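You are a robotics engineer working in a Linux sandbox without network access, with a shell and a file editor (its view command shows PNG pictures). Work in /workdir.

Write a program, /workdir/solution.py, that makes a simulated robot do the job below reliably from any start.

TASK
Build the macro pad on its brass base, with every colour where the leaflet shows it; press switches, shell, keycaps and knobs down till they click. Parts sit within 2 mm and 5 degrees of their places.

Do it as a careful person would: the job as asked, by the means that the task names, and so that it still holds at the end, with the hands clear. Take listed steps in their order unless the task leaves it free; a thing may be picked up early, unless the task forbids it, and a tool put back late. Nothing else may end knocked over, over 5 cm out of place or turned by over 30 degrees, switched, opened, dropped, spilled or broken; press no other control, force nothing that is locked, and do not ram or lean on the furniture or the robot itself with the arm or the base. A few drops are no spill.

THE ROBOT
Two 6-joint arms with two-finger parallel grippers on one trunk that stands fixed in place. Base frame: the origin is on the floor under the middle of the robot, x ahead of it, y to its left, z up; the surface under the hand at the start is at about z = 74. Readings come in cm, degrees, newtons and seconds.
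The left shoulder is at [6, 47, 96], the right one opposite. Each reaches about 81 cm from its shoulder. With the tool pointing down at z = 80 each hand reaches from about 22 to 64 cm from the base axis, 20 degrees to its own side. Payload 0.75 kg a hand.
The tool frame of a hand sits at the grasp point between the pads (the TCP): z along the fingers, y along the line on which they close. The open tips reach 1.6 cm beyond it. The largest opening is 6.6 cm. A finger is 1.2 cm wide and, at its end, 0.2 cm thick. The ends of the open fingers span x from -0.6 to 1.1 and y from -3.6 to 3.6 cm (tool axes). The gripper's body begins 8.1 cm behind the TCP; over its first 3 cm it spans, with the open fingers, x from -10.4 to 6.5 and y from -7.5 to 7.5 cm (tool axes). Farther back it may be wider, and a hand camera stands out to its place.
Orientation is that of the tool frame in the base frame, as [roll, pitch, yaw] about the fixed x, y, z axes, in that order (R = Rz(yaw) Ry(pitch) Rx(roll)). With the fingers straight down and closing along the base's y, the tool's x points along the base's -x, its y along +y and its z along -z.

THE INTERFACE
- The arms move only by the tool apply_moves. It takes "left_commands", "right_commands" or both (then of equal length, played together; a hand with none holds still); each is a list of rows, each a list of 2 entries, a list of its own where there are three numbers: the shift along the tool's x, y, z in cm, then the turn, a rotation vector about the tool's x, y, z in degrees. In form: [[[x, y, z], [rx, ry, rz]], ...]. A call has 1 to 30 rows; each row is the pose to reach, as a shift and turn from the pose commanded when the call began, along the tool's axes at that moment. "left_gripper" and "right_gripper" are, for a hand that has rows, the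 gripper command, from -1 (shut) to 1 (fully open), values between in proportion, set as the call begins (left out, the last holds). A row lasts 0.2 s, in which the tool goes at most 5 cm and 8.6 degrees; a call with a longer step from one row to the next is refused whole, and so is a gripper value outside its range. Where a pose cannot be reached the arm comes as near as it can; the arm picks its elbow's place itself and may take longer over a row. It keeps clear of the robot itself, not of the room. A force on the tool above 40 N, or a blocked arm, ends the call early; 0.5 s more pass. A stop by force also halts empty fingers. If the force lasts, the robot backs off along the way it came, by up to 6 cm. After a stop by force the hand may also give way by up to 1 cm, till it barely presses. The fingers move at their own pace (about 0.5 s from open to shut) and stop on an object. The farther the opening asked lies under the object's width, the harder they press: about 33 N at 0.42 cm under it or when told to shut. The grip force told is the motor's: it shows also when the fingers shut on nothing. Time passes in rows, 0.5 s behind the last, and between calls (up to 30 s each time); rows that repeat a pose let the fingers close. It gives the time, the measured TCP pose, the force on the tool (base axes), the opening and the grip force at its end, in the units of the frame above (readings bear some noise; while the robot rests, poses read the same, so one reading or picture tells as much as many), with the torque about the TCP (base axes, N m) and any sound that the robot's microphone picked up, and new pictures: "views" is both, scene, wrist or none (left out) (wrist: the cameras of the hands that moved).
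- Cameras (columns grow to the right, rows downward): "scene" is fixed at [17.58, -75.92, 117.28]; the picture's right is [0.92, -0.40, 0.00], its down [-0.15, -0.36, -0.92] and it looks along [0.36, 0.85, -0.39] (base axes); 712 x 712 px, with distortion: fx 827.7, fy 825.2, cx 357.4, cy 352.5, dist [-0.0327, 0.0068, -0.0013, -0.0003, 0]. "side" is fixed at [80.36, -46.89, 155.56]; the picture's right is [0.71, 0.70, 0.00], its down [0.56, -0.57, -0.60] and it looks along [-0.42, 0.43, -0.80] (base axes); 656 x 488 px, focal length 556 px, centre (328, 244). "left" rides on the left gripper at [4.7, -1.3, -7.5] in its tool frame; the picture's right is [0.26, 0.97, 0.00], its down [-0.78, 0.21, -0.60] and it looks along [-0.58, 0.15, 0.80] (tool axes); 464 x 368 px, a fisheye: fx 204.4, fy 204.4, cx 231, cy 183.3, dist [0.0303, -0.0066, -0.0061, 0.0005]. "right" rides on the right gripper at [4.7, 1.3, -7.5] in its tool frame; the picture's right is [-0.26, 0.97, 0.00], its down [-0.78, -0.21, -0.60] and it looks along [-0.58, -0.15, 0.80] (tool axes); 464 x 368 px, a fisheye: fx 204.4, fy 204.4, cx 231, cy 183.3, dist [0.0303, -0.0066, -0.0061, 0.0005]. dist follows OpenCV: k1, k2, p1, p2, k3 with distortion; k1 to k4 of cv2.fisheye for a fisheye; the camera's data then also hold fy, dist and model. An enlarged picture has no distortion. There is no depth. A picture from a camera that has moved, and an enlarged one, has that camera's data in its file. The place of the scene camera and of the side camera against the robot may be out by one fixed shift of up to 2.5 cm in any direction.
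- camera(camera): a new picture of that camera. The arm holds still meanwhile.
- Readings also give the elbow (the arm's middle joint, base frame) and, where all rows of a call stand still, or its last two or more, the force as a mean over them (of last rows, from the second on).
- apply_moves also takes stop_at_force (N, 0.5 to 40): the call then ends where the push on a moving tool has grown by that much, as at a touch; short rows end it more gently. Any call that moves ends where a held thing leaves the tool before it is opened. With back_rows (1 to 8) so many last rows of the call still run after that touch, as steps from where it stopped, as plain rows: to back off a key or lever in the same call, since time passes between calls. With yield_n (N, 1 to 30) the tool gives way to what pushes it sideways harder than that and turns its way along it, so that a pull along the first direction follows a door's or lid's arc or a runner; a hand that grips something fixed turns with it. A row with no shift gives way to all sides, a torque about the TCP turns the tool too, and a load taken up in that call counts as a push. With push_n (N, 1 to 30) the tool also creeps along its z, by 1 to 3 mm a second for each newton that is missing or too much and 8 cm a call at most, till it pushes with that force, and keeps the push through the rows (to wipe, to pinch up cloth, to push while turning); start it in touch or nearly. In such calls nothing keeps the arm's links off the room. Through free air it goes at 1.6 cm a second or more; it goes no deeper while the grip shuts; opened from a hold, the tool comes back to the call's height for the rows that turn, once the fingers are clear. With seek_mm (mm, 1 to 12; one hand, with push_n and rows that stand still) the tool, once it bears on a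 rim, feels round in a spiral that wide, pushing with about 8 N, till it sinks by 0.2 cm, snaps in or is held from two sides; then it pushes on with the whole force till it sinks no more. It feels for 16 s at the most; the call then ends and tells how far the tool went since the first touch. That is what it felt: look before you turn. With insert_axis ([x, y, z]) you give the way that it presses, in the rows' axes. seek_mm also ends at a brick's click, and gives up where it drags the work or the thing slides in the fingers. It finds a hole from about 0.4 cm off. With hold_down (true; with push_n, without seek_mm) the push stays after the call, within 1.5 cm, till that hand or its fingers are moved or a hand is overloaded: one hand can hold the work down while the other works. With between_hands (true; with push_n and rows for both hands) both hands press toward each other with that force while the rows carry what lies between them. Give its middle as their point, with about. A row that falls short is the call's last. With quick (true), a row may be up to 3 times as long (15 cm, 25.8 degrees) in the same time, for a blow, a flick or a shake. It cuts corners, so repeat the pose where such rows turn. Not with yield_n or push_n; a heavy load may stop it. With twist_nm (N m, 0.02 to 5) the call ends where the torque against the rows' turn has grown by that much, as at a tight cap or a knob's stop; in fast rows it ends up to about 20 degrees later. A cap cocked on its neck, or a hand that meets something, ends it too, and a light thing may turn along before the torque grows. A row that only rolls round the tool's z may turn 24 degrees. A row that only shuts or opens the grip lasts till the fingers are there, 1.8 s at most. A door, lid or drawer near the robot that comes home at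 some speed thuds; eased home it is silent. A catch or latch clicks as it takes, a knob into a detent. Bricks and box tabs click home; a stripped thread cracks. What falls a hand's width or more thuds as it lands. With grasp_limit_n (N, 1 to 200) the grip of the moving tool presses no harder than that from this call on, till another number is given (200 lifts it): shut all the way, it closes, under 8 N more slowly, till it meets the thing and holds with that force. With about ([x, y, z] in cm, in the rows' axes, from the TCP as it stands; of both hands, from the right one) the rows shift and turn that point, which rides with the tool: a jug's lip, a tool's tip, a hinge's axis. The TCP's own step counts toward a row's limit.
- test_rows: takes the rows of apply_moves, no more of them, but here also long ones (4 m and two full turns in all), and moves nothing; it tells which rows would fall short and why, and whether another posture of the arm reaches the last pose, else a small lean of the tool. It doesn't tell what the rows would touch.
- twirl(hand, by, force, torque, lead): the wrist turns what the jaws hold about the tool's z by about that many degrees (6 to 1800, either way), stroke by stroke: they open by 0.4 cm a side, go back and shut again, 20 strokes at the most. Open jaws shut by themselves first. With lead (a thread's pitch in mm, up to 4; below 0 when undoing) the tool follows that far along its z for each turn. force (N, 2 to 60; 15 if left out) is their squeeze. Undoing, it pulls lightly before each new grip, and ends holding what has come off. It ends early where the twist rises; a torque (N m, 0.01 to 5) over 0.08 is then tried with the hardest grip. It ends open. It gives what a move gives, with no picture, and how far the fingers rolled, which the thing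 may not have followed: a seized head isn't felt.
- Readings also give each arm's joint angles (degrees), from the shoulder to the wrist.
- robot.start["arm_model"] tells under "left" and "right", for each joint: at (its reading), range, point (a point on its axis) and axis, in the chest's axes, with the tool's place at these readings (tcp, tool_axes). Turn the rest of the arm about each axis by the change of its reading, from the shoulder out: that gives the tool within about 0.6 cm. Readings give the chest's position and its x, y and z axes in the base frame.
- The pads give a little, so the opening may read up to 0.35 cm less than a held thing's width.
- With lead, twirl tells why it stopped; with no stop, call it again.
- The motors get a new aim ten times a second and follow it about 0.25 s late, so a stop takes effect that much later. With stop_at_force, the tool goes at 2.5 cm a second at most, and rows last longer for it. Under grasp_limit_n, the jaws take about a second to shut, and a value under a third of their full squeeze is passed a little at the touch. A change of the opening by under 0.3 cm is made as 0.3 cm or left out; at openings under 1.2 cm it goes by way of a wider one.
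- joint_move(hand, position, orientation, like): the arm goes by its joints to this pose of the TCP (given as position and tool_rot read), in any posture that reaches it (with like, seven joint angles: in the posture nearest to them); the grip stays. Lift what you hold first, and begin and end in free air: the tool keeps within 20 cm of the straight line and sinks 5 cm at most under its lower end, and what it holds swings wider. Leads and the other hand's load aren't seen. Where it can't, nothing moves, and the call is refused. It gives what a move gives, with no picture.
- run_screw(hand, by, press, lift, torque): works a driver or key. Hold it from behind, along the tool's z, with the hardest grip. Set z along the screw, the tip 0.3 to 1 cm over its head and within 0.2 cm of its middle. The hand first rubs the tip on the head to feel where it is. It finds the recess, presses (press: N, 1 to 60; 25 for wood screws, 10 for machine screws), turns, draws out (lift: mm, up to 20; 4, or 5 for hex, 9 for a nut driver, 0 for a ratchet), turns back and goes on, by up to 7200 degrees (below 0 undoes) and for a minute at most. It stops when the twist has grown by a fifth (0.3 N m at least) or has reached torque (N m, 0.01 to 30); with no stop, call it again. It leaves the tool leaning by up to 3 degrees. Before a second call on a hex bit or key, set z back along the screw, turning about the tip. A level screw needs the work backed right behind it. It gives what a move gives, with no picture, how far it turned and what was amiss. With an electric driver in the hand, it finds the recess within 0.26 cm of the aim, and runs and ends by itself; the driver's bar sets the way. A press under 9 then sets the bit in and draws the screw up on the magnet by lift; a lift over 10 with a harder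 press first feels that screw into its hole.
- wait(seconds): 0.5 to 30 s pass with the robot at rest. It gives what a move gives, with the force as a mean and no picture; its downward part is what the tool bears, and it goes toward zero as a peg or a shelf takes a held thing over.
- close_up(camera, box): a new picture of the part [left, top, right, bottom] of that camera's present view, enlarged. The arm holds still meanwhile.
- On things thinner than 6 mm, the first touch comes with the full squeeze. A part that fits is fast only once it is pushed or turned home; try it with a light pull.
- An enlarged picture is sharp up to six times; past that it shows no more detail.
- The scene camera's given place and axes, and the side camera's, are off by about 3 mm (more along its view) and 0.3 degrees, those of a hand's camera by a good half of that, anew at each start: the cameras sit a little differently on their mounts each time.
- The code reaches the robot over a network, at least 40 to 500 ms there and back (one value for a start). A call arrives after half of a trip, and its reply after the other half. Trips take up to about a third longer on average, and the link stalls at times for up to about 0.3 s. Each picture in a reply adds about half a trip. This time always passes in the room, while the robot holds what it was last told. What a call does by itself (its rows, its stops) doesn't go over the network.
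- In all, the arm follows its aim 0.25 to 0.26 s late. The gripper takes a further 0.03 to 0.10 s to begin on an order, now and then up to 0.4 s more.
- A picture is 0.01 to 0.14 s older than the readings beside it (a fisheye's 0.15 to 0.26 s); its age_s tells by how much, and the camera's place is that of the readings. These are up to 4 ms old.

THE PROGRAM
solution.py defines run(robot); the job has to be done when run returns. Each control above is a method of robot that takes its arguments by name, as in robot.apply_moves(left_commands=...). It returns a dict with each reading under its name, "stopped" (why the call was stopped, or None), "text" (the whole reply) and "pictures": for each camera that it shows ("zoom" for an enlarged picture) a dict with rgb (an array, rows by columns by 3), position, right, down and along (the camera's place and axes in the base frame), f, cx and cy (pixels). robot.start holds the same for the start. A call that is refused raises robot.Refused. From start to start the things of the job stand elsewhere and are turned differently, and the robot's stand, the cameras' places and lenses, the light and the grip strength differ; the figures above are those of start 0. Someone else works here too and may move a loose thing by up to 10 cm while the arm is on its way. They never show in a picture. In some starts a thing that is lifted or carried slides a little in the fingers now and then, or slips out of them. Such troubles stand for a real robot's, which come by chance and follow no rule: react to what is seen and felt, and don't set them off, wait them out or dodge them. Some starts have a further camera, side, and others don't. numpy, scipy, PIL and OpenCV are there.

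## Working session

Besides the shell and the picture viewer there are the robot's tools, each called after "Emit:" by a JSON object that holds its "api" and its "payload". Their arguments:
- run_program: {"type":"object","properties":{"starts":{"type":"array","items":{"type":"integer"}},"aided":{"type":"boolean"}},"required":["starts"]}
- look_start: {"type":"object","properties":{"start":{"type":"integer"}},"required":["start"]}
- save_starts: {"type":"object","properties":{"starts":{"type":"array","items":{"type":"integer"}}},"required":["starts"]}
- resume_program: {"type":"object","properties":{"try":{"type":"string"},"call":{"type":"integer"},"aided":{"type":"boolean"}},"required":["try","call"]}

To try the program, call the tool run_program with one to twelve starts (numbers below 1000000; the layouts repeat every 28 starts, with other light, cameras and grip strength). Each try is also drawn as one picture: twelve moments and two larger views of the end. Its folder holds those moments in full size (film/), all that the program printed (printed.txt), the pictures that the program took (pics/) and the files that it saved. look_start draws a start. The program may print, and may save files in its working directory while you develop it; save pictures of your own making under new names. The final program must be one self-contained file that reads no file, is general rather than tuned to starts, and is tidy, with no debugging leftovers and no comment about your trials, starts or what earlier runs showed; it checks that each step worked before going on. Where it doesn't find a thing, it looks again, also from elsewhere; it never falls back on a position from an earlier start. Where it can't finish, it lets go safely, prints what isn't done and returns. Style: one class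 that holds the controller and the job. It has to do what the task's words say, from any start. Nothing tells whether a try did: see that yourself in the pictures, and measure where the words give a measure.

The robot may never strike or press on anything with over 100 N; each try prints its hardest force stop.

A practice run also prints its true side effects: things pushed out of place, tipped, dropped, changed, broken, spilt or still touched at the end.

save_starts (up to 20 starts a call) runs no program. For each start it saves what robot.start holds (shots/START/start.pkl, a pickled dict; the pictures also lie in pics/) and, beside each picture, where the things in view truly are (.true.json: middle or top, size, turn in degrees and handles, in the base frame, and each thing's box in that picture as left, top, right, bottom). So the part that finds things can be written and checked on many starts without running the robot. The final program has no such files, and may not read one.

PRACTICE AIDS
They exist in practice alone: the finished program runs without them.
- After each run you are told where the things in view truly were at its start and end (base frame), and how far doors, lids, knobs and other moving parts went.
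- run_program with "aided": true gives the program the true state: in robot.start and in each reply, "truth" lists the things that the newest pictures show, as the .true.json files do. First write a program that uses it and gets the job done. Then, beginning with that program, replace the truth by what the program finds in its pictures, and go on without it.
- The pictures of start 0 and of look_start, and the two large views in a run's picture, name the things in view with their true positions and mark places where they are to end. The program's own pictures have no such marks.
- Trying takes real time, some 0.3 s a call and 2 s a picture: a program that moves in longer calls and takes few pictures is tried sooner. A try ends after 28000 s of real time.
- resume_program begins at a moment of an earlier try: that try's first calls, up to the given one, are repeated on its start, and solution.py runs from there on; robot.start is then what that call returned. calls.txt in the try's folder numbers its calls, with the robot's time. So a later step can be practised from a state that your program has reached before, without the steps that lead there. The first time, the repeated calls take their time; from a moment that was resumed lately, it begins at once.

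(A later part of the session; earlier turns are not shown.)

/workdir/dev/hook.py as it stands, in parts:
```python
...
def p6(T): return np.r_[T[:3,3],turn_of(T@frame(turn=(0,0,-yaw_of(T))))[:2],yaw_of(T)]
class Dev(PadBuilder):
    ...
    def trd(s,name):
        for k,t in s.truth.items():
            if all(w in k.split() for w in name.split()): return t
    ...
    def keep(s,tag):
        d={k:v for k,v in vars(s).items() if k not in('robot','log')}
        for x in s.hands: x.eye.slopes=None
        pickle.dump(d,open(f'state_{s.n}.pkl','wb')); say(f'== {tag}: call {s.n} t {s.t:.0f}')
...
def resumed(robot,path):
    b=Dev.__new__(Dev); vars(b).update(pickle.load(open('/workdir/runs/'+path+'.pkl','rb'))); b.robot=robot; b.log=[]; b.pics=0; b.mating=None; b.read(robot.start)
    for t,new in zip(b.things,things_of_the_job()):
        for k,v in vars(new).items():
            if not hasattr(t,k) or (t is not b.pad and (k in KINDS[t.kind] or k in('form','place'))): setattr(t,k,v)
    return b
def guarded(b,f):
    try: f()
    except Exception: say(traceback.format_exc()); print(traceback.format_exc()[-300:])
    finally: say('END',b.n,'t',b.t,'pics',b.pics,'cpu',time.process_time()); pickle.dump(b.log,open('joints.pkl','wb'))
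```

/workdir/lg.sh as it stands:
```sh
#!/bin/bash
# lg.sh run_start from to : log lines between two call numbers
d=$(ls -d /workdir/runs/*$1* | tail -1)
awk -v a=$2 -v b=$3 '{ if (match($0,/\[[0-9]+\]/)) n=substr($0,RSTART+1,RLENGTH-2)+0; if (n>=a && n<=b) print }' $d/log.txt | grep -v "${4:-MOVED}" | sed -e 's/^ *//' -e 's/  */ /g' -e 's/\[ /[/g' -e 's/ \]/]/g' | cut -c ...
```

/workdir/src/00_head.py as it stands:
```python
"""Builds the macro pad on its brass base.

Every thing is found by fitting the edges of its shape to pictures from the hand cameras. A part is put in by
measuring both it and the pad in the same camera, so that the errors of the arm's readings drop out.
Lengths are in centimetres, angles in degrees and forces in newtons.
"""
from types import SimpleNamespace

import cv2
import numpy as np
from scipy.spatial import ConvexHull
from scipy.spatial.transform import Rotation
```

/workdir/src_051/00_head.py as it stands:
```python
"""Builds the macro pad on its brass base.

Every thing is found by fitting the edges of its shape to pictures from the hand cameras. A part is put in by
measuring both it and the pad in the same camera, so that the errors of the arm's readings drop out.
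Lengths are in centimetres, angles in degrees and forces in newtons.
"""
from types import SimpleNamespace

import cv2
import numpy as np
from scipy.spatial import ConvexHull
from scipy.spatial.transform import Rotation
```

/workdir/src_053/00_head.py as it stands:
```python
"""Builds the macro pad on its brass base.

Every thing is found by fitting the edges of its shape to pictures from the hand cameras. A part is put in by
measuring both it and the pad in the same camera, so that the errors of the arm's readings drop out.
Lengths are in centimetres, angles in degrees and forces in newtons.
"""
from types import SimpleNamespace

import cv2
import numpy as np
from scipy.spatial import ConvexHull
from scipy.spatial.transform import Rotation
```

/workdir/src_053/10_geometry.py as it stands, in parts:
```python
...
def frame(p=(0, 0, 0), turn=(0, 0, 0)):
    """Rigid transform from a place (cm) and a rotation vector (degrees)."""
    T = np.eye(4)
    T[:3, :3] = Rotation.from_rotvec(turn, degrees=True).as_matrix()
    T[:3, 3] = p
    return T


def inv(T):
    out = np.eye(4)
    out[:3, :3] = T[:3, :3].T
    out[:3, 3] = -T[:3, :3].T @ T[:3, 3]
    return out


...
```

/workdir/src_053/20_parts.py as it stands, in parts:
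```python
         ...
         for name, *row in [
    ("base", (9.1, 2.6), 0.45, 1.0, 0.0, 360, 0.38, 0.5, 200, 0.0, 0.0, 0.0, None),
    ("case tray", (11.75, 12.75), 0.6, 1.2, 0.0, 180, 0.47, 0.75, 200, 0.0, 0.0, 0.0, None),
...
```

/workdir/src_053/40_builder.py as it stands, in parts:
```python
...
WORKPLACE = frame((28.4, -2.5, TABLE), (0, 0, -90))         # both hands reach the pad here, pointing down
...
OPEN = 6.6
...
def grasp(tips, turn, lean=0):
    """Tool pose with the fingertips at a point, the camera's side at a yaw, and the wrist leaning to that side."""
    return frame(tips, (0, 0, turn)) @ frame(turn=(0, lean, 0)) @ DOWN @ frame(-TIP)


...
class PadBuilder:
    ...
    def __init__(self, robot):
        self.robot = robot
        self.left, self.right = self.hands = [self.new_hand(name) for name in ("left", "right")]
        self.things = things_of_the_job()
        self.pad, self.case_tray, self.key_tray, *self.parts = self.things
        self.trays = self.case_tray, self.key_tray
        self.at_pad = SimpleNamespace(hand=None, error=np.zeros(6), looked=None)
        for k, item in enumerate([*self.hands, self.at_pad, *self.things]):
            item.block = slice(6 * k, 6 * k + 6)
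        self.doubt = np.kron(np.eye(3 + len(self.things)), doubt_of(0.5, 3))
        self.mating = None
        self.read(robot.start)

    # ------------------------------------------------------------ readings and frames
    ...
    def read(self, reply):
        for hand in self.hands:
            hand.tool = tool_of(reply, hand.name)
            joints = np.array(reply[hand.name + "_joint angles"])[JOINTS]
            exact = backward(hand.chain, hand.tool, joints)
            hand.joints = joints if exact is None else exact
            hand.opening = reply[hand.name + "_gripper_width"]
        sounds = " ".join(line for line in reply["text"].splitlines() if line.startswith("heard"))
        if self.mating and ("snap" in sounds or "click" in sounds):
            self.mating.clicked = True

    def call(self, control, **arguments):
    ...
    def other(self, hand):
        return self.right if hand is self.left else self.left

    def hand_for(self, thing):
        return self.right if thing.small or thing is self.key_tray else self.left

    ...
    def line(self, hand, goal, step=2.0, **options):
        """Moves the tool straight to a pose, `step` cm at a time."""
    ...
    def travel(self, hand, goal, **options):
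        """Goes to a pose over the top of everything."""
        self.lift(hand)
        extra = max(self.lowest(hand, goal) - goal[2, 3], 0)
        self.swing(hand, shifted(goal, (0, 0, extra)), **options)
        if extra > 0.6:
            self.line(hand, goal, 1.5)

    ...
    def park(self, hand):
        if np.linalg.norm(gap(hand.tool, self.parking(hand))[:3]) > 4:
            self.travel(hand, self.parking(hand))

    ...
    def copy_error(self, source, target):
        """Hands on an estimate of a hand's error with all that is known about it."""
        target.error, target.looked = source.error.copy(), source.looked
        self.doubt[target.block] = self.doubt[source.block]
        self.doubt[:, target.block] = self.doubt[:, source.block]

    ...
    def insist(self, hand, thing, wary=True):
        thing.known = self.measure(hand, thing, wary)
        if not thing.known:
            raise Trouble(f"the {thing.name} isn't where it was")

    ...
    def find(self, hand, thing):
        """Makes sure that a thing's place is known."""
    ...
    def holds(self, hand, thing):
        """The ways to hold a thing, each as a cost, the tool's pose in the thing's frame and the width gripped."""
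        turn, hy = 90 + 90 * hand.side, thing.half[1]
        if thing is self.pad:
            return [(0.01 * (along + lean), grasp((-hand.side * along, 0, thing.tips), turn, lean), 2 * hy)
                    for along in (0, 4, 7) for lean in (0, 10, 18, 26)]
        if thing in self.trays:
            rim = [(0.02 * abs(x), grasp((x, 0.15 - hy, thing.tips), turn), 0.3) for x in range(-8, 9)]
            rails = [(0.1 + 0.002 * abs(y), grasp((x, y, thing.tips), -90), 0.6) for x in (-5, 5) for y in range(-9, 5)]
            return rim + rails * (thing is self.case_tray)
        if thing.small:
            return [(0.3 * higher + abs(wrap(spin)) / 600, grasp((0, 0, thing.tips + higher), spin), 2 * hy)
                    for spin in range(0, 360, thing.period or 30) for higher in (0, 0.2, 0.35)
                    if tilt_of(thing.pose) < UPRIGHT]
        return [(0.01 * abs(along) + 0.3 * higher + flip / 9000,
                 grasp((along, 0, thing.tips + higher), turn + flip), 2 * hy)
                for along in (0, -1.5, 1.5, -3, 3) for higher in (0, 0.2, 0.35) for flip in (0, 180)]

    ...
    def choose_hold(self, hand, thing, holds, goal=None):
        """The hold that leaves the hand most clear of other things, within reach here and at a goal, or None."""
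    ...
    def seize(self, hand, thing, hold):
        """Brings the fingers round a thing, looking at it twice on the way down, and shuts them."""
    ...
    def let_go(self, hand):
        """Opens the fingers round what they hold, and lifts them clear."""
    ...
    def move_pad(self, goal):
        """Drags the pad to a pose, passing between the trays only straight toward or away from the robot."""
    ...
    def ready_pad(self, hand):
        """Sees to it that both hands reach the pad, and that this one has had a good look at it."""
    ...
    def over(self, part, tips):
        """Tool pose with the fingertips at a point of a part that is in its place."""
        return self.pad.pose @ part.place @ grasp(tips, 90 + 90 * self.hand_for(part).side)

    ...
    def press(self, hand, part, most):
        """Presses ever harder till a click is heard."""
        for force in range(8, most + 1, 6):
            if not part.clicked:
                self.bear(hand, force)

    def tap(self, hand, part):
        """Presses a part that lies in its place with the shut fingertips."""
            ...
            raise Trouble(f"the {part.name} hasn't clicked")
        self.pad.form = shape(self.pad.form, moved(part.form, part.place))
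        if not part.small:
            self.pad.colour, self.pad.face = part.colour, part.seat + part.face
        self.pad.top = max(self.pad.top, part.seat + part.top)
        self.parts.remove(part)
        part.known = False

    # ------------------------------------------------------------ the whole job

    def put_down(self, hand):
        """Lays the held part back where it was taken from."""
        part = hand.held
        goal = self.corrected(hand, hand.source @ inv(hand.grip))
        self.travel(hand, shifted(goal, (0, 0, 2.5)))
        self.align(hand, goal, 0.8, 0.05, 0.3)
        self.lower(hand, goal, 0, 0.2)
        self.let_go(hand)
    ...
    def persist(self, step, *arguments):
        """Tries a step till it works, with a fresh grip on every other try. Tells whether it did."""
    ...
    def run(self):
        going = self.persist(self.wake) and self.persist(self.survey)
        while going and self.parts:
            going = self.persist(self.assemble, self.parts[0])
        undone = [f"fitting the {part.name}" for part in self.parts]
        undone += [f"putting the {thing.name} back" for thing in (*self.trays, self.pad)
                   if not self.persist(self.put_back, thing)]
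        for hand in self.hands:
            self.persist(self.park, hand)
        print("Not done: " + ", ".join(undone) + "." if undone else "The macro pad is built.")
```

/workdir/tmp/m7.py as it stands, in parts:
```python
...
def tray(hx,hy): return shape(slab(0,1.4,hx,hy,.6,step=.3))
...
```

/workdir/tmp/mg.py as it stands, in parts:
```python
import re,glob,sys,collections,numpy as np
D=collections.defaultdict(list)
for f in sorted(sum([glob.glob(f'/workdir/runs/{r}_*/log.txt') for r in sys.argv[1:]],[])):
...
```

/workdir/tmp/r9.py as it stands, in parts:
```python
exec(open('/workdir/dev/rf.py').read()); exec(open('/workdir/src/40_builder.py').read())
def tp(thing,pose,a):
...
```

```bash
cd /workdir
python3 - <<'EOF'
def sub(f,a,b):
    s=open(f).read(); assert s.count(a)==1,(f,a,s.count(a)); open(f,'w').write(s.replace(a,b))
B='src/40_builder.py'
sub(B,'''        self.mating = None
        self.read(robot.start)''','''        self.mating = None
        self.popped = 0
        self.read(robot.start)''')
sub(B,'''        sounds = " ".join(line for line in reply["text"].splitlines() if line.startswith("heard"))
        if self.mating and ("snap" in sounds or "click" in sounds):
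            self.mating.clicked = True
''','''        self.listen(" ".join(line for line in reply["text"].splitlines() if line.startswith("heard")))

    def listen(self, sounds):
        """Notes the click of the part that is being fitted, and counts parts that popped loose and owe another."""
        for sound in re.findall("snap|click|pop", sounds):
            if sound == "pop":
                self.popped += 1
            elif self.mating and self.mating.button and not self.mating.clicked:
                self.mating.clicked = True
            else:
                self.popped = max(self.popped - 1, 0)
''')
sub(B,'''        """Presses ever harder till a click is heard."""
        for force in range(8, most + 1, 6):
            if not part.clicked:''','''        """Presses ever harder till the part has clicked, and so has any that popped loose."""
        for force in range(8, most + 1, 6):
            if not part.clicked or self.popped:''')
sub(B,'''    # ------------------------------------------------------------ the whole job
''','''    def secure(self):
        """Presses the fitted parts anew till all that popped loose have clicked back. A keycap presses its switch."""
        for part in self.things:
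            if self.popped and part.clicked and part.kind != "switch":
                hand = self.hand_for(part)
                self.ready_pad(hand)
                self.park(self.other(hand))
                self.copy_error(self.at_pad, hand)
                self.travel(hand, self.over(part, (0, 0, self.pad.top - part.seat + 2)), opening=OPEN)
                self.insist(hand, self.pad)
                self.tap(hand, part)

    # ------------------------------------------------------------ the whole job
''')
sub(B,'''        undone = [f"fitting the {part.name}" for part in self.parts]
        undone += [f"putting the {thing.name} back" for thing in (*self.trays, self.pad)
                   if not self.persist(self.put_back, thing)]
''','''        undone = [f"fitting the {part.name}" for part in self.parts]
        undone += [f"putting the {tray.name} back" for tray in self.trays if not self.persist(self.put_back, tray)]
        for _ in range(2):
            self.persist(self.secure)
            back = self.persist(self.put_back, self.pad)
            if not self.popped:
                break
        undone += ["putting the pad back"] * (not back) + ["pressing back a part that popped loose"] * (self.popped > 0)
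''')
sub('src/00_head.py','from types import','import re\nfrom types import')
EOF
cat > tmp/e6.py <<'EOF'
def run(robot):
    Dev.popped=0
    b=resumed(robot,'053_start280/state_1010')
    def f():
        h=b.left; pad=b.pad
        for sq in (200,24,17):
            for roll in (0,3,-3):
                pad.squeeze=sq
                hold=b.choose_hold(h,pad,b.holds(h,pad),pad.home)
                hold.grip=frame((0,0,.5),(roll,0,0))@frame((0,0,-.5))@hold.grip
                b.seize(h,pad,hold); p=b.popped; b.let_go(h); print(sq,roll,'popped',p,b.popped)
        pad.squeeze=17
        for goal in (pad.home,WORKPLACE,pad.home,WORKPLACE):
            b.move_pad(goal); print('drag',p6(inv(goal)@pad.pose)[[0,1,5]],b.popped)
        b.popped=1; b.keep('secure'); b.secure(); print('secure',b.popped)
    guarded(b,f)
EOF
./build.sh dev/hook.py tmp/e6.py; awk 'length>120' src/*.py
```

```text
(no output)
```

Emit:
{"api": "resume_program", "payload": {"try": "053_start280", "call": 1010, "aided": true}}

```text
start 280: the program ran to its end; ended at 2729 s after 436 calls; force stops 0; side effects: none; picture: runs/054_start280/film.png
truly, at the start (base frame, cm): green pad board middle [55.0, 26.5, 76.4], turned -90.0 degrees; silver pad plate middle [63.1, 26.5, 75.4], turned -90.0 degrees; cream pad shell middle [43.0, 28.6, 76.2], turned 95.0 degrees; teal pad switch middle [55.8, -31.2, 75.8], turned -90.0 degrees; orange pad switch middle [55.8, -18.6, 75.8], turned -90.0 degrees; purple pad switch middle [55.8, -35.4, 75.8], turned -90.0 degrees; pink pad switch middle [55.8, -22.8, 75.8], turned -90.0 degrees; white pad switch middle [55.8, -27.0, 75.8], turned -90.0 degrees; red pad keycap middle [50.8, -22.6, 75.0], turned -90.0 degrees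; yellow pad keycap middle [50.8, -35.8, 75.0], turned -90.0 degrees; green pad keycap middle [50.8, -27.0, 75.0], turned -90.0 degrees; blue pad keycap middle [50.8, -18.2, 75.0], turned -90.0 degrees; grey pad keycap middle [50.8, -31.4, 75.0], turned -90.0 degrees; gold pad knob middle [45.8, -30.5, 75.1], turned -90.0 degrees; silver pad knob middle [45.8, -23.5, 75.1], turned -90.0 degrees; black key parts tray middle [50.8, -27.0, 74.7], turned -90.0 degrees
truly, at the end (base frame, cm): green pad board middle [27.8, -3.2, 76.7], turned -90.0 degrees; silver pad plate middle [27.8, -3.2, 76.0], turned -90.0 degrees; cream pad shell middle [27.8, -3.2, 75.9], turned -90.0 degrees; teal pad switch middle [27.8, 3.2, 76.3], turned -90.0 degrees; orange pad switch middle [27.8, 1.3, 76.3], turned -90.0 degrees; purple pad switch middle [27.8, -0.6, 76.3], turned -89.0 degrees; pink pad switch middle [27.8, -2.6, 76.3], turned -90.0 degrees; white pad switch middle [27.8, -4.5, 76.3], turned -90.0 degrees; red pad keycap middle [27.8, 3.2, 77.3], turned -90.0 degrees; yellow pad keycap middle [27.8, 1.3, 77.3], turned -90.0 degrees; green pad keycap middle [27.8, -0.6, 77.3], turned -90.0 degrees; blue pad keycap middle [27.8, -2.6, 77.3], turned -90.0 degrees; grey pad keycap middle [27.8, -4.5, 77.3], turned -90.0 degrees; gold pad knob middle [27.8, -7.1, 77.6], turned -116.0 degrees; silver pad knob middle [27.8, -9.9, 77.6], turned -90.0 degrees; brass pad base middle [27.8, -3.2, 75.1], turned -90.0 degrees
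200 0 popped 0 0
200 3 popped 0 0
200 -3 popped 0 0
24 0 popped 0 0
24 3 popped 0 0
24 -3 popped 0 0
17 0 popped 0 0
17 3 popped 0 0
17 -3 popped 0 0
drag [ 0.43 -0.7  -7.16] 0
drag [ 0.33 -0.17  3.49] 0
drag [ 0.55 -0.98 -7.21] 0
drag [0.09 0.34 2.9 ] 0
secure 1
```

```bash
cd /workdir; ls runs | tail -2; grep -c . runs/054_start280/log.txt; grep "SOUND\|TROUBLE\|STOPPED\|MOVED\|grip \[\|  grip \|bear\|== \|> tap" runs/054_start280/log.txt | sed -e 's/^ *//' -e 's/  */ /g' | cut -c1-120 | tail -70
```

```text
053_start286
054_start280
422
MOVED 1276 red pad keycap [48.4, 6.2, 77.3] -107.0 -> [31.7, 6.4, 77.4] -89.0 tilt 1 [76.8, 78.0]
MOVED 1276 yellow pad keycap [47.8, 4.4, 77.3] -107.0 -> [31.7, 4.5, 77.4] -89.0 tilt 1 [76.8, 78.0]
MOVED 1276 green pad keycap [47.3, 2.5, 77.3] -107.0 -> [31.8, 2.6, 77.4] -89.0 tilt 1 [76.8, 78.0]
MOVED 1276 blue pad keycap [46.7, 0.7, 77.3] -107.0 -> [31.8, 0.6, 77.4] -89.0 tilt 1 [76.8, 78.0]
MOVED 1276 grey pad keycap [46.2, -1.1, 77.3] -107.0 -> [31.8, -1.3, 77.4] -89.0 tilt 1 [76.8, 78.0]
MOVED 1276 gold pad knob [45.4, -3.7, 77.6] -133.0 -> [31.8, -3.9, 77.6] -115.0 tilt 1 [76.9, 78.4]
MOVED 1276 silver pad knob [44.6, -6.4, 77.6] -107.0 -> [31.9, -6.7, 77.6] -90.0 tilt 1 [76.9, 78.4]
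MOVED 1277 green pad board [31.8, 0.0, 76.8] -89.0 -> [28.8, -2.6, 76.7] -90.0 tilt 0 [75.5, 77.9]
MOVED 1277 silver pad plate [31.8, 0.0, 76.0] -89.0 -> [28.8, -2.6, 75.9] -90.0 tilt 0 [75.7, 76.2]
MOVED 1277 cream pad shell [31.8, -0.1, 76.0] -89.0 -> [28.8, -2.6, 75.9] -90.0 tilt 0 [75.1, 76.7]
MOVED 1277 teal pad switch [31.7, 6.4, 76.4] -89.0 -> [28.8, 3.8, 76.3] -90.0 tilt 0 [75.4, 77.2]
MOVED 1277 orange pad switch [31.7, 4.5, 76.4] -89.0 -> [28.8, 1.9, 76.3] -90.0 tilt 0 [75.4, 77.2]
MOVED 1277 purple pad switch [31.8, 2.6, 76.4] -88.0 -> [28.8, 0.0, 76.3] -89.0 tilt 0 [75.4, 77.2]
MOVED 1277 pink pad switch [31.8, 0.6, 76.4] -89.0 -> [28.8, -1.9, 76.3] -90.0 tilt 0 [75.4, 77.2]
MOVED 1277 white pad switch [31.8, -1.3, 76.4] -89.0 -> [28.8, -3.8, 76.3] -90.0 tilt 0 [75.4, 77.2]
MOVED 1277 red pad keycap [31.7, 6.4, 77.4] -89.0 -> [28.8, 3.8, 77.3] -90.0 tilt 0 [76.8, 77.9]
MOVED 1277 yellow pad keycap [31.7, 4.5, 77.4] -89.0 -> [28.8, 1.9, 77.3] -90.0 tilt 0 [76.8, 77.9]
MOVED 1277 green pad keycap [31.8, 2.6, 77.4] -89.0 -> [28.8, 0.0, 77.3] -90.0 tilt 0 [76.8, 77.9]
MOVED 1277 blue pad keycap [31.8, 0.6, 77.4] -89.0 -> [28.8, -1.9, 77.3] -90.0 tilt 0 [76.8, 77.9]
MOVED 1277 grey pad keycap [31.8, -1.3, 77.4] -89.0 -> [28.8, -3.8, 77.3] -90.0 tilt 0 [76.8, 77.9]
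MOVED 1277 gold pad knob [31.8, -3.9, 77.6] -115.0 -> [28.8, -6.5, 77.6] -116.0 tilt 0 [76.9, 78.4]
MOVED 1277 silver pad knob [31.9, -6.7, 77.6] -90.0 -> [28.9, -9.3, 77.6] -90.0 tilt 0 [76.9, 78.4]
MOVED 1278 green pad board [28.8, -2.6, 76.7] -90.0 -> [27.8, -3.2, 76.7] -90.0 tilt 0 [75.5, 77.9]
MOVED 1278 silver pad plate [28.8, -2.6, 75.9] -90.0 -> [27.8, -3.2, 75.9] -90.0 tilt 0 [75.7, 76.2]
MOVED 1278 cream pad shell [28.8, -2.6, 75.9] -90.0 -> [27.8, -3.2, 75.9] -90.0 tilt 0 [75.1, 76.7]
MOVED 1278 teal pad switch [28.8, 3.8, 76.3] -90.0 -> [27.8, 3.2, 76.3] -90.0 tilt 0 [75.4, 77.2]
MOVED 1278 orange pad switch [28.8, 1.9, 76.3] -90.0 -> [27.8, 1.3, 76.3] -90.0 tilt 0 [75.4, 77.2]
MOVED 1278 purple pad switch [28.8, 0.0, 76.3] -89.0 -> [27.8, -0.6, 76.3] -89.0 tilt 0 [75.4, 77.2]
MOVED 1278 pink pad switch [28.8, -1.9, 76.3] -90.0 -> [27.8, -2.5, 76.3] -90.0 tilt 0 [75.4, 77.2]
MOVED 1278 white pad switch [28.8, -3.8, 76.3] -90.0 -> [27.8, -4.4, 76.3] -90.0 tilt 0 [75.4, 77.2]
MOVED 1278 red pad keycap [28.8, 3.8, 77.3] -90.0 -> [27.8, 3.2, 77.3] -90.0 tilt 0 [76.7, 77.9]
MOVED 1278 yellow pad keycap [28.8, 1.9, 77.3] -90.0 -> [27.8, 1.3, 77.3] -90.0 tilt 0 [76.7, 77.9]
MOVED 1278 green pad keycap [28.8, 0.0, 77.3] -90.0 -> [27.8, -0.6, 77.3] -90.0 tilt 0 [76.7, 77.9]
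MOVED 1278 blue pad keycap [28.8, -1.9, 77.3] -90.0 -> [27.8, -2.5, 77.3] -90.0 tilt 0 [76.7, 77.9]
MOVED 1278 grey pad keycap [28.8, -3.8, 77.3] -90.0 -> [27.8, -4.4, 77.3] -90.0 tilt 0 [76.7, 77.9]
MOVED 1278 gold pad knob [28.8, -6.5, 77.6] -116.0 -> [27.8, -7.1, 77.6] -116.0 tilt 0 [76.9, 78.4]
MOVED 1278 silver pad knob [28.9, -9.3, 77.6] -90.0 -> [27.8, -9.9, 77.6] -90.0 tilt 0 [76.9, 78.4]
== secure: call 1283 t 2402
[1294] > tap left cream shell
[1308] bear 8 dz 0.02 [-1.3 1.7 14.1] 0.0
[1309] bear 14 dz 0.00 [ 0.6 0.2 23. ] 0.0
[1310] bear 20 dz 0.01 [ 0.2 0.3 25.3] 0.0
[1324] > tap right red keycap
[1333] bear 8 dz -0.03 [ 1.3 1. 17.9] 0.0
[1334] bear 14 dz 0.01 [-0.3 -0.4 19.2] 0.0
[1335] bear 20 dz -0.02 [ 2.7 3.3 31.7] 0.0
[1341] > tap right yellow keycap
[1354] bear 8 dz -0.03 [ 2. 1.3 16.1] 0.0
[1355] bear 14 dz -0.01 [ 0.5 3.7 21.4] 0.0
[1356] bear 20 dz 0.00 [ 1.6 3.4 30.6] 0.0
[1362] > tap right green keycap
[1374] bear 8 dz -0.12 [-0.1 -1.7 13. ] 0.0
[1375] bear 14 dz -0.02 [ 0.6 2. 21. ] 0.0
[1376] bear 20 dz 0.00 [ 2.1 4.2 32.1] 0.0
[1382] > tap right blue keycap
[1390] bear 8 dz -0.13 [ 0. -1.2 14.4] 0.0
[1391] bear 14 dz -0.02 [-0.3 2.1 24.2] 0.0
[1392] bear 20 dz 0.00 [ 0.2 0.2 34. ] 0.0
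[1398] > tap right grey keycap
[1407] bear 8 dz -0.03 [-0.2 1. 14.4] 0.0
[1408] bear 14 dz -0.01 [ 1.3 2.9 25.1] 0.0
[1409] bear 20 dz 0.00 [ 0.8 0.3 31.8] 0.0
[1415] > tap right gold knob
[1426] bear 8 dz -0.09 [-0.9 0.9 16.1] 0.0
[1427] bear 14 dz 0.00 [ 1. 0.6 20.6] 0.0
[1428] bear 20 dz -0.01 [ 1.8 2. 32.8] 0.0
[1434] > tap right silver knob
[1442] bear 8 dz -0.09 [ 1.3 1.5 18.1] 0.0
[1443] bear 14 dz -0.01 [-0.2 2.7 24.5] 0.0
[1444] bear 20 dz 0.00 [-0.1 1. 30.1] 0.0
```

```bash
cd /workdir; grep "SOUND\|TROUBLE\|STOPPED\|  grip \|> seize\|> drag\|MOVED.*brass" runs/054_start280/log.txt | sed -e 's/^ *//' -e 's/  */ /g' | cut -c1-120 | tail -44; for f in $(grep -l "heard: pop" runs/0[345]*/log.txt | grep -v 285); do echo -n "$(basename $(dirname $f)): "; grep "> seize.*brass\|  grip \|SOUND.*pop" $f | grep -B1 -A1 pop | sed -e 's/^ *//' -e 's/  */ /g' | tr '\n' '|' | cut -c1-150; echo; done
```

```text
[1010] > seize left brass base hold [ -7. 0. 0.5 -0. -10. 180. ] cost -0.08
grip 5.19 [-1.7 2.9 2.7]
SOUND 1029 heard: pop
SOUND 1030 heard: snap
[1031] > seize left brass base hold [ -7. 0. 0.5 2.95 -10.01 179.47] cost -0.08
grip 5.19 [-1.6 -0.5 3.5]
[1052] > seize left brass base hold [ -7. 0. 0.5 -2.95 -10.01 -179.47] cost -0.08
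grip 5.21 [-0.4 2.4 7.3]
[1071] > seize left brass base hold [ -7. 0. 0.5 -0. -10. 180. ] cost -0.08
grip 5.17 [-2.7 4.4 4.2]
[1090] > seize left brass base hold [ -7. 0. 0.5 2.95 -10.01 179.47] cost -0.08
grip 5.21 [-1.2 1. 1.8]
[1111] > seize left brass base hold [ -7. 0. 0.5 -2.95 -10.01 -179.47] cost -0.08
grip 5.21 [-1.6 3.5 6.2]
[1130] > seize left brass base hold [ -7. 0. 0.5 -0. -10. 180. ] cost -0.08
grip 5.19 [-2.2 3.9 5.9]
[1149] > seize left brass base hold [ -7. 0. 0.5 2.95 -10.01 179.47] cost -0.08
grip 5.21 [-1.9 0.8 0.1]
[1168] > seize left brass base hold [ -7. 0. 0.5 -2.95 -10.01 -179.47] cost -0.08
grip 5.21 [-2.7 3. 5.7]
[1188] > drag left brass base
[1188] > seize left brass base hold [ -7. 0. 0.5 -0. -10. 180. ] cost -0.08
grip 5.19 [-0.7 2.2 6. ]
[1212] > drag left brass base
[1212] > seize left brass base hold [ -7. 0. 0.5 -0. -10. 180. ] cost -0.08
grip 5.19 [ 0.2 -1.3 2.1]
[1234] > drag left brass base
[1234] > seize left brass base hold [ -7. 0. 0.5 -0. -10. 180. ] cost -0.08
grip 5.19 [-1.9 3.5 4.1]
[1258] > drag left brass base
[1258] > seize left brass base hold [ -7. 0. 0.5 -0. -10. 180. ] cost -0.08
grip 5.19 [-1.1 0.9 0.2]
035_start221: [1162] > seize left brass base hold [ -7. 0. 0.5 -0. -10. 180. ] cost -0.08|SOUND 1179 heard: pop|grip 5.19 [-0.8 3.3 6.8]|

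035_start222: [950] > seize right brass base hold [7. 0. 0.5 0. 0. 0. ] cost -0.18|SOUND 968 heard: pop|grip 5.18 [-3.5 -4.6 1.8]|

043_start224: grip 5.19 [-1.1 2.2 2.7]|SOUND 985 heard: pop|

043_start249: [985] > seize left brass base hold [ -7. 0. 0.5 -0. -10. 180. ] cost -0.08|SOUND 1002 heard: pop|grip 5.2 [-1.4 0.8 1.6]|

050_start252: [1160] > seize left brass base hold [ -7. 0. 0.5 -0. -10. 180. ] cost -0.08|SOUND 1178 heard: pop|grip 5.18 [-1.7 2.7 1.9]|

051_start262: grip 5.19 [-3.3 -1.8 2.6]|SOUND 1058 heard: pop|

051_start274: [1106] > seize left brass base hold [ -7. 0. 0.5 -0. -18. 180. ] cost 0.00|SOUND 1124 heard: pop|grip 5.18 [-1.8 2.3 6. ]|

053_start277: [1025] > seize left brass base hold [ -7. 0. 0.5 -0. -10. 180. ] cost -0.08|SOUND 1041 heard: pop|grip 5.18 [-3.5 5.2 4.1]|

053_start280: [1010] > seize left brass base hold [ -7. 0. 0.5 -0. -10. 180. ] cost -0.08|SOUND 1028 heard: pop|grip 5.19 [-0.5 2. 7.4]|

054_start280: grip 5.19 [-1.7 2.9 2.7]|SOUND 1029 heard: pop|[1031] > seize left brass base hold [ -7. 0. 0.5 2.95 -10.01 179.47] cost -0.08|
```

```bash
cd /workdir; for s in 275 278 280 283 284 285; do echo "$s: $(grep "v[0-9]* \(confirm\|measure\) brass base" runs/053_start$s/log.txt | grep -v NO | sed -e 's/.*brass base//; s/\] d.*//; s/\[//' | awk '{printf "(%.1f %.1f %.0f) ", $1,$2,$6}' | cut -d')' -f1,2,4,5)"; done; grep "MOVED.*cream" runs/054_start280/log.txt | awk '{print $2,$(NF-8),$(NF-7),$(NF-6),$(NF-5),$(NF-4)}' | tr '\n' ';'
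```

```text
275: (50.5 10.9 -93) (49.2 9.8 -94) (49.2 9.8 -94) (28.7 -2.3 -89
278: (49.4 -3.9 -90) (48.9 -4.9 -90) (49.1 -5.0 -90) (28.7 -2.6 -92
280: (49.4 2.8 -96) (48.5 0.6 -97) (48.7 0.5 -96) (28.3 -2.8 -89
283: (48.7 -0.7 -93) (48.6 -0.3 -93) (48.6 -0.3 -92) (28.1 -2.8 -88
284: (49.2 0.9 -93) (48.5 -0.1 -94) (48.6 -0.1 -92) (28.3 -2.7 -88
285: (54.3 4.6 -96) (53.6 4.9 -96) (53.7 4.9 -93) (28.5 -2.6 -87
1205 -> [31.5, 0.1, 75.9] -96.0;1206 -> [46.2, 0.0, 75.9] -104.0;1207 -> [47.1, 0.1, 75.9] -105.0;1227 -> [32.2, 0.0, 75.9] -88.0;1228 -> [29.1, -2.6, 75.9] -88.0;1229 -> [27.6, -3.4, 75.9] -88.0;1251 -> [30.0, -0.1, 75.9] -97.0;1252 -> [46.0, -0.2, 76.0] -106.0;1253 -> [46.5, 0.0, 75.9] -106.0;1276 -> [31.8, -0.1, 76.0] -89.0;1277 -> [28.8, -2.6, 75.9] -90.0;1278 -> [27.8, -3.2, 75.9] -90.0;
```

```bash
cd /workdir; python3 - <<'EOF'
import glob,re,collections
C=collections.Counter();P=collections.Counter()
for f in glob.glob('/workdir/runs/0[345][01357]_*/log.txt'):
    t=open(f).read(); k=t.find('== put_back brass base')
    for m in re.finditer(r'> seize (\w+) brass base hold \[([^\]]*)\]',t):
        v=[float(x) for x in m[2].split()]; key=('back' if 0<k<m.start() else 'out',m[1],abs(v[0]),abs(round(v[4])))
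        C[key]+=1; P[key]+= key[0]=='back' and 'heard: pop' in t[m.start():]
for k in sorted(C): print(k,C[k],P[k])
EOF
```

```text
('back', 'left', 0.0, 0) 23 0
('back', 'left', 4.0, 0) 3 0
('back', 'left', 7.0, 0) 3 0
('back', 'left', 7.0, 10) 25 6
('back', 'left', 7.0, 18) 11 1
('back', 'left', 7.0, 26) 4 0
('back', 'right', 4.0, 0) 1 0
('back', 'right', 7.0, 0) 12 2
('out', 'left', 0.0, 0) 22 0
('out', 'left', 4.0, 0) 3 0
('out', 'left', 7.0, 0) 3 0
('out', 'left', 7.0, 10) 31 0
('out', 'left', 7.0, 18) 4 0
('out', 'left', 7.0, 26) 7 0
('out', 'right', 0.0, 0) 1 0
('out', 'right', 4.0, 0) 2 0
('out', 'right', 7.0, 0) 8 0
```

```bash
cd /workdir; python3 - <<'EOF'
def sub(f,a,b):
    s=open(f).read(); assert s.count(a)==1,(f,a,s.count(a)); open(f,'w').write(s.replace(a,b))
B='src/40_builder.py'
sub(B,'''            return [(0.01 * (along + lean), grasp((-hand.side * along, 0, thing.tips), turn, lean), 2 * hy)
                    for along in (0, 4, 7) for lean in (0, 10, 18, 26)]''','''            return [(0.04 * along + lean / 250, grasp((-hand.side * along, 0, thing.tips), turn, lean), 2 * hy)
                    for along in (0, 2, 4, 7) for lean in (0, 10, 18, 26)]''')
sub('src/20_parts.py','360, 0.38, 0.5, 200,','360, 0.38, 0.5, 20,')
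EOF
cat > tmp/e6.py <<'EOF'
def run(robot):
    Dev.popped=0
    b=resumed(robot,'053_start280/state_1010')
    def f():
        pad=b.pad; pad.squeeze=20
        for p in ((49,0),(53,3),(48,-4),(49,1)):
            for goal in (frame((*p,74),(0,0,-90)),WORKPLACE):
                b.move_pad(goal); print('drag',p6(inv(goal)@pad.pose)[[0,1,5]],b.popped,b.trd('cream shell')['yaw'])
    guarded(b,f)
EOF
./build.sh dev/hook.py tmp/e6.py; awk 'length>120' src/*.py
```

```text
(no output)
```

Emit:
{"api": "resume_program", "payload": {"try": "053_start280", "call": 1010, "aided": true}}

```text
start 280: the program ran to its end; ended at 2314 s after 204 calls; force stops 0; side effects: none; picture: runs/055_start280/film.png
truly, at the start (base frame, cm): green pad board middle [55.0, 26.5, 76.4], turned -90.0 degrees; silver pad plate middle [63.1, 26.5, 75.4], turned -90.0 degrees; cream pad shell middle [43.0, 28.6, 76.2], turned 95.0 degrees; teal pad switch middle [55.8, -31.2, 75.8], turned -90.0 degrees; orange pad switch middle [55.8, -18.6, 75.8], turned -90.0 degrees; purple pad switch middle [55.8, -35.4, 75.8], turned -90.0 degrees; pink pad switch middle [55.8, -22.8, 75.8], turned -90.0 degrees; white pad switch middle [55.8, -27.0, 75.8], turned -90.0 degrees; red pad keycap middle [50.8, -22.6, 75.0], turned -90.0 degrees; yellow pad keycap middle [50.8, -35.8, 75.0], turned -90.0 degrees; green pad keycap middle [50.8, -27.0, 75.0], turned -90.0 degrees; blue pad keycap middle [50.8, -18.2, 75.0], turned -90.0 degrees; grey pad keycap middle [50.8, -31.4, 75.0], turned -90.0 degrees; gold pad knob middle [45.8, -30.5, 75.1], turned -90.0 degrees; silver pad knob middle [45.8, -23.5, 75.1], turned -90.0 degrees; black key parts tray middle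 [50.8, -27.0, 74.7], turned -90.0 degrees
truly, at the end (base frame, cm): silver pad plate middle [28.7, -2.8, 76.0], turned -89.0 degrees; cream pad shell middle [28.7, -2.8, 75.9], turned -89.0 degrees; red pad keycap middle [28.7, 3.6, 77.3], turned -89.0 degrees; yellow pad keycap middle [28.7, 1.7, 77.3], turned -90.0 degrees; green pad keycap middle [28.7, -0.2, 77.3], turned -89.0 degrees; blue pad keycap middle [28.7, -2.1, 77.3], turned -89.0 degrees; grey pad keycap middle [28.8, -4.0, 77.3], turned -89.0 degrees; gold pad knob middle [28.8, -6.6, 77.6], turned -115.0 degrees; silver pad knob middle [28.8, -9.4, 77.6], turned -90.0 degrees; brass pad base middle [28.7, -2.8, 75.1], turned -90.0 degrees; black key parts tray middle [48.8, -28.8, 74.7], turned -90.0 degrees; black case parts tray middle [55.3, 26.2, 74.7], turned -94.0 degrees; teal t-shirt middle [37.9, -73.6, 78.6], its own corners (two of the hem, then the upper outer ends) [[47.7, -77.9, 74.2], [44.5, -76.0, 74.1], [47.5, -69.6, 77.0], [47.5, -71.1, 74.4]], the middle of its top edge [32.0, -71.5, 81.9], 12% lying open
drag [ 0.14 -0.47 -2.06] 0 -91.0
drag [0.03 0.29 0.83] 0 -88.0
drag [ 0.32 -0.38 -2.79] 0 -93.0
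drag [-0.1   0.74  1.56] 0 -87.0
drag [-0.2  -0.21  1.93] 0 -87.0
drag [0.09 0.28 0.04] 0 -89.0
drag [ 0.11 -0.14 -1.28] 0 -92.0
drag [-0.18  0.48  0.62] 0 -89.0
```

```bash
cd /workdir; grep "SOUND\|TROUBLE\|STOPPED\|> seize" runs/055_start280/log.txt | sed -e 's/^ *//' -e 's/  */ /g' | cut -c1-100; grep "measure brass" runs/055_start280/log.txt | awk '{print $(NF-2)}' | sort | sed -n '1p;2p;$p' | tr '\n' ' '; ./lg.sh 053_start277 60 200 'hand \[' | grep -B9 -A6 "TROUBLE" | cut -c1-140; cp -r src src_055
```

```text
[1010] > seize left brass base hold [ -2. 0. 0.5 -0. -26. 180. ] cost -0.06
[1034] > seize left brass base hold [ 0. 0. 0.5 -0. -26. 180. ] cost -0.15
[1069] > seize left brass base hold [ -4. 0. 0.5 -0. -26. 180. ] cost 0.01
[1093] > seize left brass base hold [ -4. 0. 0.5 -0. -26. 180. ] cost 0.01
[1117] > seize right brass base hold [ 0. 0. 0.5 -0. 18. 0. ] cost -0.18
[1144] > seize right brass base hold [ 0. 0. 0.5 -0. 18. 0. ] cost -0.18
[1167] > seize left brass base hold [ 0. 0. 0.5 -0. -26. 180. ] cost -0.15
[1192] > seize left brass base hold [ 0. 0. 0.5 -0. -26. 180. ] cost -0.15
0.49 0.60 0.73 [123] > ready_pad left
[123] > haul black case tray
[123] > drag left black case tray
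[123] > seize left black case tray hold [-5. 0. 0.75 0. 0. -90.] cost -0.65
[128] v49 measure black case tray [55.05 26.87 73.36 0.31 0.83 -88.51] d [-0.04 -0.07 -0.63 0.3 0.83 -0.28] 0.77 e428 0.2s 
[128] v50 measure black case tray [55.05 26.87 73.36 0.31 0.84 -88.51] d [0. -0. -0. 0. 0.01 -0.] 0.77 e428 0.2s 
[133] lower 4 (np.float64(1.25), 0.2) [0.01 -0.03 1.08 -0.1 0.14 0.08] [-3.6 0.8 0.2] 2.78
[136] lower 3 (0, 0.08) [-0.02 0.04 -0.19 0.1 0.26 0.09] [-3.2 0.4 1.] 2.78
[140] lower 3 (0, 0.08) [0.01 0.05 -0.03 0.2 0.67 0.02] [-1. -0.2 1.3] 2.78
[141] TROUBLE in seize: the grip on the black case tray missed 
[141] > recover
== assemble silver plate: call 144 t 207
[144] > assemble silver plate
[144] > lies_ready left silver plate
[144] > look_out left [63.21 27.13 74.]
[147] v51 confirm silver plate [62.8 27.2 74.8 -0.41 0.08 89.32] d [0.1 0.07 -0.4 -0.41 0.08 0.92] 0.69 e193 0.2s 
```

```bash
cd /workdir; ./build.sh src/50_run.py; cp solution.py final_056.py; wc -l solution.py; grep -n "open(\|truth\|pickle\|^class \|^import\|^from" solution.py; python3 -m pyflakes solution.py 2>&1 | head -3; sed -n '/def run(self)/,$p' solution.py; sed -n '5,8p' runs/053_start275/calls.txt | cut -c1-200; grep -c snap runs/053_start275/calls.txt
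```

```text
1802 solution.py
7:import re
8:from types import SimpleNamespace
10:import cv2
11:import numpy as np
12:from scipy.spatial import ConvexHull
13:from scipy.spatial.transform import Rotation
777:class PadBuilder:
python3.13: No module named pyflakes
    def run(self):
        going = self.persist(self.wake) and self.persist(self.survey)
        while going and self.parts:
            going = self.persist(self.assemble, self.parts[0])
        undone = [f"fitting the {part.name}" for part in self.parts]
        undone += [f"putting the {tray.name} back" for tray in self.trays if not self.persist(self.put_back, tray)]
        for _ in range(2):
            self.persist(self.secure)
            back = self.persist(self.put_back, self.pad)
            if not self.popped:
                break
        undone += ["putting the pad back"] * (not back) + ["pressing back a part that popped loose"] * (self.popped > 0)
        for hand in self.hands:
            self.persist(self.park, hand)
        print("Not done: " + ", ".join(undone) + "." if undone else "The macro pad is built.")


def run(robot):
    PadBuilder(robot).run()
5 8.2 s apply_moves
6 8.3 s close_up
7 12.7 s apply_moves
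8 12.8 s camera
0
```

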